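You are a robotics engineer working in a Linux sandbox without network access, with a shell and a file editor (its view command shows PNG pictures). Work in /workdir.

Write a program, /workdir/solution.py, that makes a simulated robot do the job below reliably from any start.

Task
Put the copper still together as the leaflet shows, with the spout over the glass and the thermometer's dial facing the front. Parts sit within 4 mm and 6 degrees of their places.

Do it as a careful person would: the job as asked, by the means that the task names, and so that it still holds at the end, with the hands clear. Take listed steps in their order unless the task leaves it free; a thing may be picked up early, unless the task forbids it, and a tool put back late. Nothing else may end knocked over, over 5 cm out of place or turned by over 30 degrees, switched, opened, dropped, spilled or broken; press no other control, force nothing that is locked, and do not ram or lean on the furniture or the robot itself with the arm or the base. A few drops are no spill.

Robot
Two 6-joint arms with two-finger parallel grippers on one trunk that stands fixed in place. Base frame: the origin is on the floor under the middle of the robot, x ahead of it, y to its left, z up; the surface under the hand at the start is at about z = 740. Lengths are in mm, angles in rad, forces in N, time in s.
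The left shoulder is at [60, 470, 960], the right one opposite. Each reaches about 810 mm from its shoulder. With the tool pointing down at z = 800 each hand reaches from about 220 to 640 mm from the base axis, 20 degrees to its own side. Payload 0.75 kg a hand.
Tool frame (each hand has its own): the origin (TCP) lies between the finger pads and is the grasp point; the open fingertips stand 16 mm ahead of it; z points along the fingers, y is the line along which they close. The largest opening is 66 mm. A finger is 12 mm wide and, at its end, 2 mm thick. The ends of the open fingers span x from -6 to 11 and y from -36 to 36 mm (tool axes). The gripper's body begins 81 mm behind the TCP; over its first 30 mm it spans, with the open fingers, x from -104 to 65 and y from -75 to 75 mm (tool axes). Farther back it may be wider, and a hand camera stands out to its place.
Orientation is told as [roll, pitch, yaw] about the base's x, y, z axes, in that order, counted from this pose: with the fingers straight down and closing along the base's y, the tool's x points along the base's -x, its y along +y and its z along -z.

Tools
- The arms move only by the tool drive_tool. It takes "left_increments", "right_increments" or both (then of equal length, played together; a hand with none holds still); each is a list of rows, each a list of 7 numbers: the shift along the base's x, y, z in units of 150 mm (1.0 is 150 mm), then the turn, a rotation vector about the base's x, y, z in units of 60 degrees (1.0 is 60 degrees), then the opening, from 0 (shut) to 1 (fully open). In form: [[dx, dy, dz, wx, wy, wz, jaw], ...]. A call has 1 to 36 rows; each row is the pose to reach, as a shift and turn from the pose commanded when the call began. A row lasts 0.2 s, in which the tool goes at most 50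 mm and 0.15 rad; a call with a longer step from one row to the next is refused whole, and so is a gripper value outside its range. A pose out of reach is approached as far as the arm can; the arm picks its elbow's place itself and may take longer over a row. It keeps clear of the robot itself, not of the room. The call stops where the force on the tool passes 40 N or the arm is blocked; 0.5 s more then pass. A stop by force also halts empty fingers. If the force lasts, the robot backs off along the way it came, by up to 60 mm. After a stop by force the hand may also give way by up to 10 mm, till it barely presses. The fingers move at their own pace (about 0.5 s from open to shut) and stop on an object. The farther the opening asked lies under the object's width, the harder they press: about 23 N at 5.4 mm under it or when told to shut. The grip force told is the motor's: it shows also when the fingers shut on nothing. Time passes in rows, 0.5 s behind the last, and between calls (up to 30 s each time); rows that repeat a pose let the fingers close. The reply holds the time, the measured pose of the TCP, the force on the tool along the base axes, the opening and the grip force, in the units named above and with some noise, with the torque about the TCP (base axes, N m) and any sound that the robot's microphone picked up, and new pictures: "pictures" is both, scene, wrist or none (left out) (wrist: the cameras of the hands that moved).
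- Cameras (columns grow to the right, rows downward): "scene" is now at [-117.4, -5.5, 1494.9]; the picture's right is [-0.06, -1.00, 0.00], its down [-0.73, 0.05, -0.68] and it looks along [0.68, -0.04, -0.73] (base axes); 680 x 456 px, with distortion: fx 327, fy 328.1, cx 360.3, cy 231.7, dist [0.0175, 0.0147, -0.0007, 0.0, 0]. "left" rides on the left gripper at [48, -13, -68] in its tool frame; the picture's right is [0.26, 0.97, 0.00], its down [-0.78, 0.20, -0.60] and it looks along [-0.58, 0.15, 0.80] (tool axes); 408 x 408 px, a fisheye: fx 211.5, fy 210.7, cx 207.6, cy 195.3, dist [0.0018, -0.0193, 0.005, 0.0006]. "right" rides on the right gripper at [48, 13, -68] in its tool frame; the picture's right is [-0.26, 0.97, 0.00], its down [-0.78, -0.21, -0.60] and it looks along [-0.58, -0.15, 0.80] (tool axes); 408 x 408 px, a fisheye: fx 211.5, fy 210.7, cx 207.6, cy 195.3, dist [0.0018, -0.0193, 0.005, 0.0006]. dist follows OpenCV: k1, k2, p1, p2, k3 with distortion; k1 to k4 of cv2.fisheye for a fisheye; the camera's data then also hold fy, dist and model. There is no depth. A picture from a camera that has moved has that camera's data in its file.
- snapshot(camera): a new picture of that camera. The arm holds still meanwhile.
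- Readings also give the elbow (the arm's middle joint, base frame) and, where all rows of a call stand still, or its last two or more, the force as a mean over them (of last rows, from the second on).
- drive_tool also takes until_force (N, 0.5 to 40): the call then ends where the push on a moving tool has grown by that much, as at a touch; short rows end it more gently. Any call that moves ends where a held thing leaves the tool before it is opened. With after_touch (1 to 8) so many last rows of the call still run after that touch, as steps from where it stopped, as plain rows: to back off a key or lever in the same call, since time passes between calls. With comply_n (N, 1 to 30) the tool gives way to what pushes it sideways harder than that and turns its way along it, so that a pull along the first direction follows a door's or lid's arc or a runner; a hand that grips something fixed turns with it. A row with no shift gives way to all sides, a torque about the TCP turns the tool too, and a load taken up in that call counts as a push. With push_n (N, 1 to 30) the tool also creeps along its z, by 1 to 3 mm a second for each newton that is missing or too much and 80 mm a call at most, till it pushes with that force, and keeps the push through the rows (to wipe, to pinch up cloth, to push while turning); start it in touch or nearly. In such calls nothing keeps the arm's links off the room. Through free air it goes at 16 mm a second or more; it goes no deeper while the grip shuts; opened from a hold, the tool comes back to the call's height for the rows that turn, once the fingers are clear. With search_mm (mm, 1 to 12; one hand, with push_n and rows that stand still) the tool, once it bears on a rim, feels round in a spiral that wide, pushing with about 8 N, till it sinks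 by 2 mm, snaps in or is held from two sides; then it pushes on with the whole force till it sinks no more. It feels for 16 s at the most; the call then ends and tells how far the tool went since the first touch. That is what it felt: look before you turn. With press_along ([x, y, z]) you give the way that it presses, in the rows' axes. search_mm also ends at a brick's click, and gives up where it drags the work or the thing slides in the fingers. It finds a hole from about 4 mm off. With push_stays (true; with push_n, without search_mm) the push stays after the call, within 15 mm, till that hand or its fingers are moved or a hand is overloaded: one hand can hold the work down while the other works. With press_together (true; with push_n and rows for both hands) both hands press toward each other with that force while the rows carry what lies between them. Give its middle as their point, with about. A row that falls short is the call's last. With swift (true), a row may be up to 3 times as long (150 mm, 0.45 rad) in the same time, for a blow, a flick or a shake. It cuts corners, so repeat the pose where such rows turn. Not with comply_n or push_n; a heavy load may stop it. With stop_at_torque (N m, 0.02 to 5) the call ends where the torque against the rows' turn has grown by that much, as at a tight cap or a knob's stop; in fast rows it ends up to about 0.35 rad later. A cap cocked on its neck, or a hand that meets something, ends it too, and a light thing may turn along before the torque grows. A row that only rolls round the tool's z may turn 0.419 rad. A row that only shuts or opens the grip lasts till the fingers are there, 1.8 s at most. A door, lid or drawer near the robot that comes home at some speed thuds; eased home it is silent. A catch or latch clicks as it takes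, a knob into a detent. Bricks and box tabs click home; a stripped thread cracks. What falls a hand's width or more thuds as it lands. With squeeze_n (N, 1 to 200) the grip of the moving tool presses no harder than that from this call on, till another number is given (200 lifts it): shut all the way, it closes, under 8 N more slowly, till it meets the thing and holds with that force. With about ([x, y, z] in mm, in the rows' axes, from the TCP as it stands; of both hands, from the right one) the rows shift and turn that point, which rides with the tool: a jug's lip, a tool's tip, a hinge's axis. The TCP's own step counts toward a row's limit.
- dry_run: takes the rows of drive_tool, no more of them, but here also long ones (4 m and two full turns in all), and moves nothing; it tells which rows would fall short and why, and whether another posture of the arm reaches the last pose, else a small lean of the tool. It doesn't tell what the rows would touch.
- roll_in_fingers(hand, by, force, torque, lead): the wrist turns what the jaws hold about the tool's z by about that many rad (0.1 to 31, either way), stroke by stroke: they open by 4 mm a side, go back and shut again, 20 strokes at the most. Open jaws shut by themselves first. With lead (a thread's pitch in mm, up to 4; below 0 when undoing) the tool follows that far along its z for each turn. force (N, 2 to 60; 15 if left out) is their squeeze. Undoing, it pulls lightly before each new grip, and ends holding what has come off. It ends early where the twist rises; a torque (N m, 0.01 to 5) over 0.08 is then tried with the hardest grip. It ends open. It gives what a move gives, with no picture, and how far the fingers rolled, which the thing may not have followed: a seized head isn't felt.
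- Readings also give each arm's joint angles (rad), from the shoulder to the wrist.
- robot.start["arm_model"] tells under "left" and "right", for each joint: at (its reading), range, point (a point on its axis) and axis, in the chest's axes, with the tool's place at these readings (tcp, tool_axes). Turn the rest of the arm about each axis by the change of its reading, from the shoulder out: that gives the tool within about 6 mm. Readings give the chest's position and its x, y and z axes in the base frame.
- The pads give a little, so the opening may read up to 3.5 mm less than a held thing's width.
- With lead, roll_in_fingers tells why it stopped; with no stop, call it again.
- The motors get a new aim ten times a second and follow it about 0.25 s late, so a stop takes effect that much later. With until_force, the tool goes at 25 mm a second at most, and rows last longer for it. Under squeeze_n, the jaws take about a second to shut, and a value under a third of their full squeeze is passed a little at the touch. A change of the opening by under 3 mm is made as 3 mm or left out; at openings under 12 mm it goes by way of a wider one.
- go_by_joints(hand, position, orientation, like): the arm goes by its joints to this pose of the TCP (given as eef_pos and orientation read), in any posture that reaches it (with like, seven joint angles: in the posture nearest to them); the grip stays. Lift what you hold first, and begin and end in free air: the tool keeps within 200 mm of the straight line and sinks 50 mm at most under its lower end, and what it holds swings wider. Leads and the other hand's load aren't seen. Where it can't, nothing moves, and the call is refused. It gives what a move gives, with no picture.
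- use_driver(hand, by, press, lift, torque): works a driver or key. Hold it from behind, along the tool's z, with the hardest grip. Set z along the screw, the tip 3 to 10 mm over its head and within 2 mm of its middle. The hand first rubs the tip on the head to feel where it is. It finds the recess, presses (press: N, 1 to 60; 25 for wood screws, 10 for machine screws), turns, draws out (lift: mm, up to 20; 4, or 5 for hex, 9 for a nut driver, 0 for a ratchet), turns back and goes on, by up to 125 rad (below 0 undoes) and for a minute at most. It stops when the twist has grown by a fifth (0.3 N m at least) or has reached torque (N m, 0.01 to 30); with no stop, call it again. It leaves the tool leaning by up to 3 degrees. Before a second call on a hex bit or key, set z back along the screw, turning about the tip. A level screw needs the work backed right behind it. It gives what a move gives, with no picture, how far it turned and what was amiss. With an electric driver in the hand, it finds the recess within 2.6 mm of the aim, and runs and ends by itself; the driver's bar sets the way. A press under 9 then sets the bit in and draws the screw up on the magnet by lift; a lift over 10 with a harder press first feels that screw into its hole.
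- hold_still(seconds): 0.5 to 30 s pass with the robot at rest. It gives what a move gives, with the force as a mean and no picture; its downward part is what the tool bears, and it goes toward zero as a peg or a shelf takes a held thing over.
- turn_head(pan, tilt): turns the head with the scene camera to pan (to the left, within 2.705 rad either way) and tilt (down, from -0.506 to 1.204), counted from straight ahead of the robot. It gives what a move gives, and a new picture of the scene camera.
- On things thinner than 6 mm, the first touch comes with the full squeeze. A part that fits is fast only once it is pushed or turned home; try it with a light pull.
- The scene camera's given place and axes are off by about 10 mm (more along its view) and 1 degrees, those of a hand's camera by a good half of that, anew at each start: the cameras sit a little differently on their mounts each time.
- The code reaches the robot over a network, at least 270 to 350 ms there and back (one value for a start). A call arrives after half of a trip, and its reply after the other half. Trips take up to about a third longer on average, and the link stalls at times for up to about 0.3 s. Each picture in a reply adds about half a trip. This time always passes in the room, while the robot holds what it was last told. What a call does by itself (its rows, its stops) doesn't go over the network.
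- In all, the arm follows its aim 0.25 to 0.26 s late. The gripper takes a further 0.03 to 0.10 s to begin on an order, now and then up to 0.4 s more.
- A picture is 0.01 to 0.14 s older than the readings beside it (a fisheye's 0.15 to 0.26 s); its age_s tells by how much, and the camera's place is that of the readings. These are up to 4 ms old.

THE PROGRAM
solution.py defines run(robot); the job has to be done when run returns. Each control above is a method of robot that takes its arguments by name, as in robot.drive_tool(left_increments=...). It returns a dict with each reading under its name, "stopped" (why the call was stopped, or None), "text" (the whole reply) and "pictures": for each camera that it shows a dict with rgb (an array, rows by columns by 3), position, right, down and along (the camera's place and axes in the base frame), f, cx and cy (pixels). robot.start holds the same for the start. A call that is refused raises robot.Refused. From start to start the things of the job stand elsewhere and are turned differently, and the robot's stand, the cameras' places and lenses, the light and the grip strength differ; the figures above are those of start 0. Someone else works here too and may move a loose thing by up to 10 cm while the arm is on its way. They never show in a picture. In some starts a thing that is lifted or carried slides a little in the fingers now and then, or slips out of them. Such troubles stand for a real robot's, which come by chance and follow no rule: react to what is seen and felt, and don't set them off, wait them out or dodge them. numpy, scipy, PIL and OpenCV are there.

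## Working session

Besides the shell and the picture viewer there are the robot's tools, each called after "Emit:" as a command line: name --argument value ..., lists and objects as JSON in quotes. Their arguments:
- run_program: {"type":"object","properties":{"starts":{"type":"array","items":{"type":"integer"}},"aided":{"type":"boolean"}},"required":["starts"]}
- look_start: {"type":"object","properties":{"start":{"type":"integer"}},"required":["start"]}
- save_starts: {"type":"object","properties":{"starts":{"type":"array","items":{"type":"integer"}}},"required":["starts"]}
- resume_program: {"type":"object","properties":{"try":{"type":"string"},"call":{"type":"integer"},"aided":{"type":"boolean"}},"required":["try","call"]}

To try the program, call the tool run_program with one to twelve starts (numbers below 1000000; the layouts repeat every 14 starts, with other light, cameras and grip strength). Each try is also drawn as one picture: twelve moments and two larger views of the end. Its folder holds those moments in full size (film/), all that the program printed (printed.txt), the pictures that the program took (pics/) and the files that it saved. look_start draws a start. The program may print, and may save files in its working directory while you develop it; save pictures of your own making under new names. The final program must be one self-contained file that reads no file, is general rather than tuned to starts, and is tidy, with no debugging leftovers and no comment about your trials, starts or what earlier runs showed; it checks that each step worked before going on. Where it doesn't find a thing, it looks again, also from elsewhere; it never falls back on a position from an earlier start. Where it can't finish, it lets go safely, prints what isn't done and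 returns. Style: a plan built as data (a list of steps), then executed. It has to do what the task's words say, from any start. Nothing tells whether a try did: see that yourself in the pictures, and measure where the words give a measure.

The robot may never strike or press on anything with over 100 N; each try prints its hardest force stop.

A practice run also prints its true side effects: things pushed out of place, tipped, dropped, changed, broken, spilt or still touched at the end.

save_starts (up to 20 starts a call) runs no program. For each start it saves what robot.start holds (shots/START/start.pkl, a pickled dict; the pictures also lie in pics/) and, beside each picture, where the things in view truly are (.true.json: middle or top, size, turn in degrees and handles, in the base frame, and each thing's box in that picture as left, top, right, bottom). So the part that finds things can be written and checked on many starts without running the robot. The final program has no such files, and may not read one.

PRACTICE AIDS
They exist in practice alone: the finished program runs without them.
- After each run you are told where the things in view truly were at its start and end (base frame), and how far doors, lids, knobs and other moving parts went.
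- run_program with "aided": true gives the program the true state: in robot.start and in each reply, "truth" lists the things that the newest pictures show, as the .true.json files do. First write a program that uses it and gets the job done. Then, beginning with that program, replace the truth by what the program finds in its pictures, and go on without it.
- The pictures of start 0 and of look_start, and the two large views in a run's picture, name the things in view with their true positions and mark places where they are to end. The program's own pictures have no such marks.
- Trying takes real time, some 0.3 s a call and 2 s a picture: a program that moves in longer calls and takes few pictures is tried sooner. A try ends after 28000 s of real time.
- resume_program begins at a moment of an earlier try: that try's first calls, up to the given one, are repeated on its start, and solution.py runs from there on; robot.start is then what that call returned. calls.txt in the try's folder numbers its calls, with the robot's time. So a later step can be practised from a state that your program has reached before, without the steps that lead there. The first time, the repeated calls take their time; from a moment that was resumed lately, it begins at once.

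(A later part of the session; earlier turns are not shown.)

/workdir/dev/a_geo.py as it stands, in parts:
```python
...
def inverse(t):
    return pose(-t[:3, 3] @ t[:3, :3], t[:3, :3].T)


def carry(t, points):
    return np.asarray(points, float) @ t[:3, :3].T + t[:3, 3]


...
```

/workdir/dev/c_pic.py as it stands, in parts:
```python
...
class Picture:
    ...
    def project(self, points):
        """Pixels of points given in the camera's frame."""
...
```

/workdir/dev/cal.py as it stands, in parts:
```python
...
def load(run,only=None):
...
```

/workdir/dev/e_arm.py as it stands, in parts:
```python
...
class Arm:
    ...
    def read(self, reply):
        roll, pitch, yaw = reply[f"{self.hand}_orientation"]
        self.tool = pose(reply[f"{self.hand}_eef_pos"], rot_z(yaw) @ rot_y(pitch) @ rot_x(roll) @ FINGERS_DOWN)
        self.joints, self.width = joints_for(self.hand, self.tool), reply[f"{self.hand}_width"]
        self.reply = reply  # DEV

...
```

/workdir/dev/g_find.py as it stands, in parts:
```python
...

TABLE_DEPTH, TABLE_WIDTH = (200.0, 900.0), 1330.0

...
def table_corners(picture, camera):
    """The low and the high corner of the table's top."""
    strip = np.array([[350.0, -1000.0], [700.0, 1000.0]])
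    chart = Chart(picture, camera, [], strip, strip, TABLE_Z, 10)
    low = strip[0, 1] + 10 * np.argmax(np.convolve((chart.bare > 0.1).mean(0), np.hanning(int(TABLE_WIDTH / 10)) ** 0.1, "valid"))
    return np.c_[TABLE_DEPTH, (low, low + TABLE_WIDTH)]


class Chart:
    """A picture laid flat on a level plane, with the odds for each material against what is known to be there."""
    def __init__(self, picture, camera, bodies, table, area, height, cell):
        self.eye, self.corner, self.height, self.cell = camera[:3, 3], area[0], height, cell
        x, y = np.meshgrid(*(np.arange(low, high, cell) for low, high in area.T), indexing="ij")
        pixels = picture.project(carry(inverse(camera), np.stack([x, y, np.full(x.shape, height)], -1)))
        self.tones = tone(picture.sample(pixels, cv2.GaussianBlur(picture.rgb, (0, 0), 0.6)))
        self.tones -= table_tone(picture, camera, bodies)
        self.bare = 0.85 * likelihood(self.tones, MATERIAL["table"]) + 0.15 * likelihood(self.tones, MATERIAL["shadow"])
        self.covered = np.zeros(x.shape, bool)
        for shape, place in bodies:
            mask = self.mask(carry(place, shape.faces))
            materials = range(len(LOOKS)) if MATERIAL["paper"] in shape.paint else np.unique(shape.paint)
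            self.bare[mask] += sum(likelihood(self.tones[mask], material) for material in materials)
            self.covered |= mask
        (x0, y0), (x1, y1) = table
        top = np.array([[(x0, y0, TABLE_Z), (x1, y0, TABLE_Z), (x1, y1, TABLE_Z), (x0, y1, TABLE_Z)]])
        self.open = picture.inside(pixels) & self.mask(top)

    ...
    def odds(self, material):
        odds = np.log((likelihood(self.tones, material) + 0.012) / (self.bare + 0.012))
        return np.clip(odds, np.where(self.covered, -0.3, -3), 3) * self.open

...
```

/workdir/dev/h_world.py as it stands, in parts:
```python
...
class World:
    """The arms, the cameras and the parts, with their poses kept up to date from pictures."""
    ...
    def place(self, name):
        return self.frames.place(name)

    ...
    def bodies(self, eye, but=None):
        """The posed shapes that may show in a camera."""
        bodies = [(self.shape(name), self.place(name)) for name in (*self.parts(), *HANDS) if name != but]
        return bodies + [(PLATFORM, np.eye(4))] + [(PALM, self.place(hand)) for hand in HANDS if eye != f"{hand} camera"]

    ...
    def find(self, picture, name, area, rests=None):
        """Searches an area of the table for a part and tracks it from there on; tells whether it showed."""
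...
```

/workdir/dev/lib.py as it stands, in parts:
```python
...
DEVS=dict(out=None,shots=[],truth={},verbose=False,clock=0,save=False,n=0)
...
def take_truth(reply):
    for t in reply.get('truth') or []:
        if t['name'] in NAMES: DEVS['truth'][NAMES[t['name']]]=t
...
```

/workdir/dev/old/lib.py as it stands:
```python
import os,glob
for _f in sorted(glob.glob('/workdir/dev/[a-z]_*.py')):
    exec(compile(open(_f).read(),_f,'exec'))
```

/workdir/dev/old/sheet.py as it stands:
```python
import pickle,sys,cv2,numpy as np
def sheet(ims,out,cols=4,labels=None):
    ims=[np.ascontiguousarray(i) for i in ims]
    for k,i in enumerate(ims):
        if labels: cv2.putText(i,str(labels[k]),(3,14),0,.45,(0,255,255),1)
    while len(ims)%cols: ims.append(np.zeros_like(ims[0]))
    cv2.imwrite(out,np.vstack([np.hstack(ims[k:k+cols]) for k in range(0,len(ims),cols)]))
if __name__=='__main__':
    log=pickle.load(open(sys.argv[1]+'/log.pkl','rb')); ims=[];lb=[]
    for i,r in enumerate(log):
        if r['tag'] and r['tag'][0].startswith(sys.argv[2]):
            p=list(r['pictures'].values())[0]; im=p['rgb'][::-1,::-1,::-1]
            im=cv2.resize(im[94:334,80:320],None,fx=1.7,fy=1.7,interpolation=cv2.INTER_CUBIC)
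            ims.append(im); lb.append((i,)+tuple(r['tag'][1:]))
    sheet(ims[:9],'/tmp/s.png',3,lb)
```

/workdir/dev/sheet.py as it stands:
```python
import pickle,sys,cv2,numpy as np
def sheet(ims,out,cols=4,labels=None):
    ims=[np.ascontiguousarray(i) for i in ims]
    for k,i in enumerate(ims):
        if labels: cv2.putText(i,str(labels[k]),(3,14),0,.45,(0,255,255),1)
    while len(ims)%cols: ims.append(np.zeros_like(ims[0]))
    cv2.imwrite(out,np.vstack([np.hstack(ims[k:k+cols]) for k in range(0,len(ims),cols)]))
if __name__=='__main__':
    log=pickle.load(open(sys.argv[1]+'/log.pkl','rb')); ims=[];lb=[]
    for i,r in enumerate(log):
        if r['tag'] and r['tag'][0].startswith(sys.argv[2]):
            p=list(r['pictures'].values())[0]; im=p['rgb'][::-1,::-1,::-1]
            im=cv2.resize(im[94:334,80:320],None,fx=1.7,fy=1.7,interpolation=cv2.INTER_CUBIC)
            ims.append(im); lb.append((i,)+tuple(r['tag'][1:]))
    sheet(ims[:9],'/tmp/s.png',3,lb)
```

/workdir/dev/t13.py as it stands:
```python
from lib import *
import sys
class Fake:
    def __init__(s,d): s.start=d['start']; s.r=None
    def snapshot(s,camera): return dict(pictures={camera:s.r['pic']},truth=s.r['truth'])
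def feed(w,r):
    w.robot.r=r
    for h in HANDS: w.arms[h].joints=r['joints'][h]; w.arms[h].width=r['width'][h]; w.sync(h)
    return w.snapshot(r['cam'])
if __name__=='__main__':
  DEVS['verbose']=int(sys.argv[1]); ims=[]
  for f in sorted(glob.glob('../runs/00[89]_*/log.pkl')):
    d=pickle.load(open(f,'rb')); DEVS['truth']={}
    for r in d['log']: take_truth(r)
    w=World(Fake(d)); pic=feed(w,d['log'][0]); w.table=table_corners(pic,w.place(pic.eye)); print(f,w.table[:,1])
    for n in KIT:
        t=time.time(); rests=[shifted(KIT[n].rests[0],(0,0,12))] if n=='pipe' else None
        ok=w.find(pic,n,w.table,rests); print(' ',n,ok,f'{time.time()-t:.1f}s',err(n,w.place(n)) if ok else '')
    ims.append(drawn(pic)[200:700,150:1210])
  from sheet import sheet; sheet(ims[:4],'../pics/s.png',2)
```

```bash
cd /workdir/dev; python t13.py 2 | grep -E 'log|trial (trivet|pipe)' | head -40
```

```text
../runs/008_start14/log.pkl [-790.  540.]
        trial trivet 565 sup 0.20 n 154 [ 525.6 -826.4  742.2] [ -182.2 -1017.1     2.2] yaw -18.8 tilt 0.2/0
        trial pipe 9347 sup 0.29 n 159 [812.6 425.9 753.6] [169.6 702.8   2.1] yaw 161.4 tilt 0.1/0
        trial pipe 7331 sup 0.20 n 168 [817.4 443.3 753.3] [174.3 720.2   1.8] yaw 19.3 tilt 0.1/0
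        trial pipe 3060 sup 0.25 n 105 [ 784.4 -665.8  752.1] [ 141.4 -388.9    0.6] yaw 46.9 tilt 0.1/0
../runs/009_start15/log.pkl [-670.  660.]
        trial trivet 1044 sup 0.00 n 0 [152.4  -0.  740. ] [-595.1 -337.4    0. ] yaw 38.0 tilt 0.0/0
        trial trivet 1028 sup 0.00 n 0 [155.1  -0.3 740. ] [-592.8 -339.     0. ] yaw 14.0 tilt 0.0/0
        trial trivet 1026 sup 0.00 n 0 [153.6   9.  740. ] [-598.2 -331.4    0. ] yaw -58.0 tilt 0.0/0
        trial trivet 996 sup 0.00 n 0 [154.4  10.9 740. ] [-595.1 -329.3    0. ] yaw -22.0 tilt 0.0/0
        trial trivet 920 sup 0.00 n 0 [158.5 243.4 740. ] [-591.1  -96.8    0. ] yaw -22.0 tilt 0.0/0
        trial trivet 898 sup 0.00 n 0 [153.  216.6 740. ] [-594.5 -120.1    0. ] yaw 50.0 tilt 0.0/0
        trial pipe 7774 sup 0.76 n 137 [ 629.8 -254.4  751.5] [15.8 -9.4  0. ] yaw -0.3 tilt 0.1/0
        trial pipe 7698 sup 0.58 n 156 [ 631.2 -251.6  751.9] [17.2 -6.7  0.4] yaw 145.5 tilt 0.0/0
        trial pipe 2975 sup 0.24 n 165 [ 611.  -291.1  752.1] [ -3.  -46.1   0.6] yaw -12.3 tilt 0.0/0
        trial pipe 2619 sup 0.26 n 159 [ 603.2 -304.2  752. ] [-10.8 -59.2   0.5] yaw 128.8 tilt 0.1/0
../runs/009_start16/log.pkl [-610.  720.]
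        trial trivet 1347 sup 0.23 n 189 [666.4 733.5 741.8] [137.6 422.3   1.8] yaw -15.9 tilt 0.1/0
        trial pipe 10048 sup 0.19 n 133 [273.5 625.7 751.4] [-361.5  882.7   -0.1] yaw -113.2 tilt 0.0/0
        trial pipe 7657 sup 0.25 n 166 [837.6 542.2 753.6] [202.6 799.2   2.1] yaw 160.4 tilt 0.0/0
        trial pipe 7371 sup 0.20 n 148 [255.  625.5 751.4] [-380.   882.6   -0.1] yaw 94.0 tilt 0.0/0
        trial pipe 7349 sup 0.75 n 143 [ 649.9 -251.8  752.3] [14.9  5.3  0.8] yaw 0.9 tilt 0.1/0
        trial pipe 5942 sup 0.41 n 115 [ 650.8 -243.8  751.2] [15.9 13.3 -0.3] yaw 148.9 tilt 0.1/0
        trial pipe 5430 sup 0.18 n 157 [843.1 562.4 753.3] [208.  819.4   1.8] yaw 20.6 tilt 0.1/0
../runs/009_start17/log.pkl [-480.  850.]
        trial trivet 880 sup 0.17 n 63 [142.6 707.6 739.8] [-441.6  315.3   -0.2] yaw 16.4 tilt 0.0/0
        trial trivet 628 sup 0.29 n 48 [135.5 665.2 738.8] [-448.2  276.5   -1.2] yaw -44.5 tilt 0.1/0
        trial pipe 8241 sup 0.19 n 216 [346.7 731.4 752.1] [-266.3  934.4    0.6] yaw -101.7 tilt 0.0/0
        trial pipe 7660 sup 0.21 n 209 [397.  783.2 754. ] [-216.1  986.1    2.5] yaw 111.9 tilt 0.2/0
        trial pipe 6839 sup 0.81 n 158 [ 631.9 -184.8  751.9] [18.8 18.2  0.4] yaw 1.0 tilt 0.0/0
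        trial pipe 5930 sup 0.19 n 208 [433.3 785.7 753.4] [-179.7  988.6    1.9] yaw -103.4 tilt 0.1/0
        trial pipe 5205 sup 0.67 n 143 [ 632.8 -183.2  752.1] [19.7 19.8  0.6] yaw 149.7 tilt 0.1/0
        trial pipe 4353 sup 0.20 n 194 [396.3 785.5 752.7] [-216.8  988.4    1.2] yaw 111.3 tilt 0.1/0
../runs/009_start18/log.pkl [-720.  610.]
        trial trivet 1894 sup 0.14 n 258 [ 172.8 -708.5  740.7] [-480.9 -943.2    0.7] yaw -42.5 tilt 0.0/0
        trial trivet 1787 sup 0.22 n 189 [ 126.8 -682.8  736.5] [-525.7 -915.1   -3.5] yaw 4.4 tilt 0.2/0
        trial trivet 1092 sup 0.00 n 0 [ 147.7 -172.6  740. ] [-505.  -405.7    0. ] yaw -11.0 tilt 0.0/0
        trial trivet 1069 sup 0.00 n 0 [ 144.9 -151.6  740. ] [-507.6 -383.3    0. ] yaw 13.0 tilt 0.0/0
        trial pipe 7773 sup 0.77 n 133 [ 669.4 -304.3  752.1] [ 12.4 -12.3   0.6] yaw 0.9 tilt 0.0/0
        trial pipe 6443 sup 0.55 n 147 [ 671.8 -302.1  751.6] [ 14.8 -10.    0.1] yaw 144.5 tilt 0.1/0
```

```bash
cd /workdir/dev; cat > t14.py <<'E'
from t13 import *
from sheet import sheet
ims=[]
for f in sorted(glob.glob('../runs/00[89]_*/log.pkl'))[:3]:
    d=pickle.load(open(f,'rb')); DEVS['truth']={}
    for r in d['log']: take_truth(r)
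    w=World(Fake(d)); pic=feed(w,d['log'][0]); w.table=table_corners(pic,w.place(pic.eye))
    for n in list(KIT)[:6]: w.find(pic,n,w.table)
    ch=Chart(pic,w.place(pic.eye),w.bodies(pic.eye),w.table,np.array([[150,-800],[950,800.]]),769,4)
    for m in ('iron','steel'):
        o=ch.odds(MATERIAL[m]); ims.append(cv2.applyColorMap(((o+3)*42).astype(np.uint8)[::-1,::-1],cv2.COLORMAP_JET))
    im=np.clip(ch.tones*[60,30,30]+[170,128,128],0,255).astype(np.uint8)[::-1,::-1]; ims.append(im)
sheet(ims,'../pics/s.png',3)
E
python t14.py
```

```text
(no output)
```

View /workdir/pics/s.png

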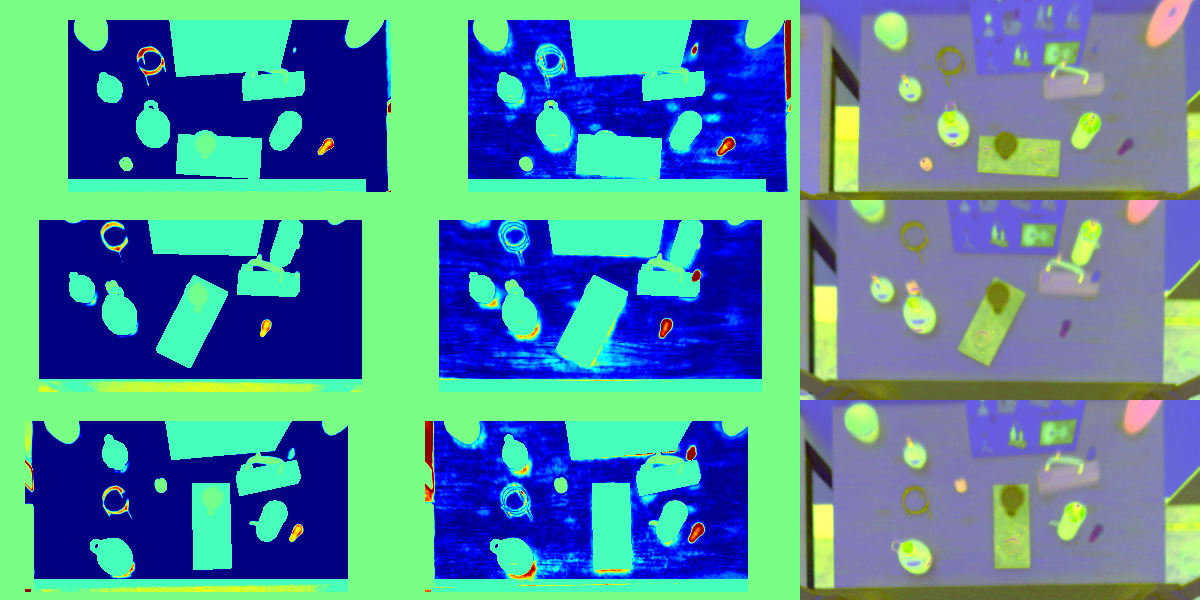

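```bash
cd /workdir/dev; python - <<'E'
s=open('g_find.py').read()
s=s.replace("(200.0, 900.0), 1330.0","(200.0, 900.0), 1360")
s=s.replace('''    strip = np.array([[350.0, -1000.0], [700.0, 1000.0]])
    chart = Chart(picture, camera, [], strip, strip, TABLE_Z, 10)
    low = strip[0, 1] + 10 * np.argmax(np.convolve((chart.bare > 0.1).mean(0), np.hanning(int(TABLE_WIDTH / 10)) ** 0.1, "valid"))
    return np.c_[TABLE_DEPTH, (low, low + TABLE_WIDTH)]''','''    strip = np.array([[350.0, -1000.0], [600.0, 1000.0]])
    bare = (Chart(picture, camera, [], strip, strip, TABLE_Z, 5).bare > 0.05).mean(0)
    low = strip[0, 1] + 5 * np.argmax(np.convolve(bare, np.ones(TABLE_WIDTH // 5), "valid"))
    return np.c_[TABLE_DEPTH, (low + 20, low + TABLE_WIDTH - 20)]''')
s=s.replace("self.bare[mask] += sum(","self.bare[mask] += 2 * sum(").replace("np.where(self.covered, -0.3, -3)","np.where(self.covered, -0.3, -1)")
open('g_find.py','w').write(s)
E
python t13.py 0 | grep -E 'log|trivet|pipe|thermo|False|bucket'
```

```text
../runs/008_start14/log.pkl [-770.  550.]
  bucket True 0.4s [-15.9   1.7  -0. ] yaw 27.0 tilt 0.0/0
  trivet True 0.1s [-26.7  -3.7  -0. ] yaw 33.8 tilt 0.0/0
  pipe True 0.3s [-25.9  -3.2   0.5] yaw 0.1 tilt 0.0/0
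  thermometer True 0.9s [-35.   -2.    0.9] yaw -9.0 tilt 62.7/62
../runs/009_start15/log.pkl [-675.  645.]
  bucket True 0.4s [25.  13.6 -0. ] yaw 67.0 tilt 0.0/0
  trivet False 0.1s 
  pipe True 0.2s [11.1 -6.   0.5] yaw -0.7 tilt 0.0/0
  thermometer True 0.9s [ 41.7 -20.5 -32.2] yaw -40.0 tilt 90.0/0
../runs/009_start16/log.pkl [-640.  680.]
  bucket True 0.4s [ 2.7  6.2 -0. ] yaw 1.9 tilt 0.0/0
  trivet False 0.1s 
  pipe True 0.4s [ 5.2 12.3  0.5] yaw 1.1 tilt 0.0/0
  thermometer True 1.0s [ 32.9   0.6 -20.2] yaw 43.9 tilt 90.0/0
../runs/009_start17/log.pkl [-520.  800.]
  bucket True 0.4s [33.2  1.5 -0. ] yaw -84.1 tilt 0.0/0
  trivet True 0.1s [ 2.7 26.2  0. ] yaw 1.5 tilt 0.0/0
  pipe True 0.3s [14.9 20.7  0.5] yaw 1.0 tilt 0.0/0
  thermometer True 1.2s [-309.5  815.8   -7.2] yaw 155.2 tilt 90.0/62
../runs/009_start18/log.pkl [-725.  595.]
  bucket True 0.3s [ 24.1 -27.6  -0. ] yaw -133.0 tilt 0.0/0
  trivet False 0.2s 
  pipe True 0.2s [-0.6  0.6  0.5] yaw 0.8 tilt 0.0/0
  thermometer True 0.9s [ 0.6  0.7 -0.2] yaw -8.5 tilt 90.0/90
```

```bash
cd /workdir/dev; cat > t14.py <<'E'
from lib import *
from sheet import sheet
ims=[];lb=[]
for f in ['004_start5','005_start2','005_start3','005_start4']:
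    log=pickle.load(open(f'../runs/{f}/log.pkl','rb'))
    if f=='004_start5': print(log[5].keys(), log[5]['tag'])
    for i,r in enumerate(log):
        if r['tag'] and 'therm' in str(r['tag'][0]):
            pd=list(r['pictures'].values())[0]; p=Picture(pd)
            t=[t for t in r['truth'] if 'therm' in t['name']]
            if not t: continue
            t=t[0]; u=p.project(carry(inverse(p.told),t['centre'])); 
            im=cv2.getRectSubPix(pd['rgb'],(110,110),(float(u[0]),float(u[1])))[::-1,::-1,::-1]
            ims.append(cv2.resize(im,None,fx=2,fy=2,interpolation=cv2.INTER_CUBIC)); lb.append(f[-1]+' '+str(i))
print(len(ims)); sheet(ims[:35],'../pics/s.png',7,lb)
E
python t14.py
```

```text
dict_keys(['stopped', 'text', 'clock', 'left_eef_pos', 'left_orientation', 'left_contact_force', 'left_wrist_torque', 'left_width', 'left_grip_force', 'left_joint angles', 'left_elbow', 'right_eef_pos', 'right_orientation', 'right_contact_force', 'right_wrist_torque', 'right_width', 'right_grip_force', 'right_joint angles', 'right_elbow', 'chest position', 'chest axes', 'head pan, tilt', 'arm_model', "left joints allow a turn about the tool's z of", "right joints allow a turn about the tool's z of", 'taken', 'left_mean force', 'right_mean force', 'truth', 'pictures', 'tag', 'cmd']) ('copper pot', 65, 0, 180)
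27
```

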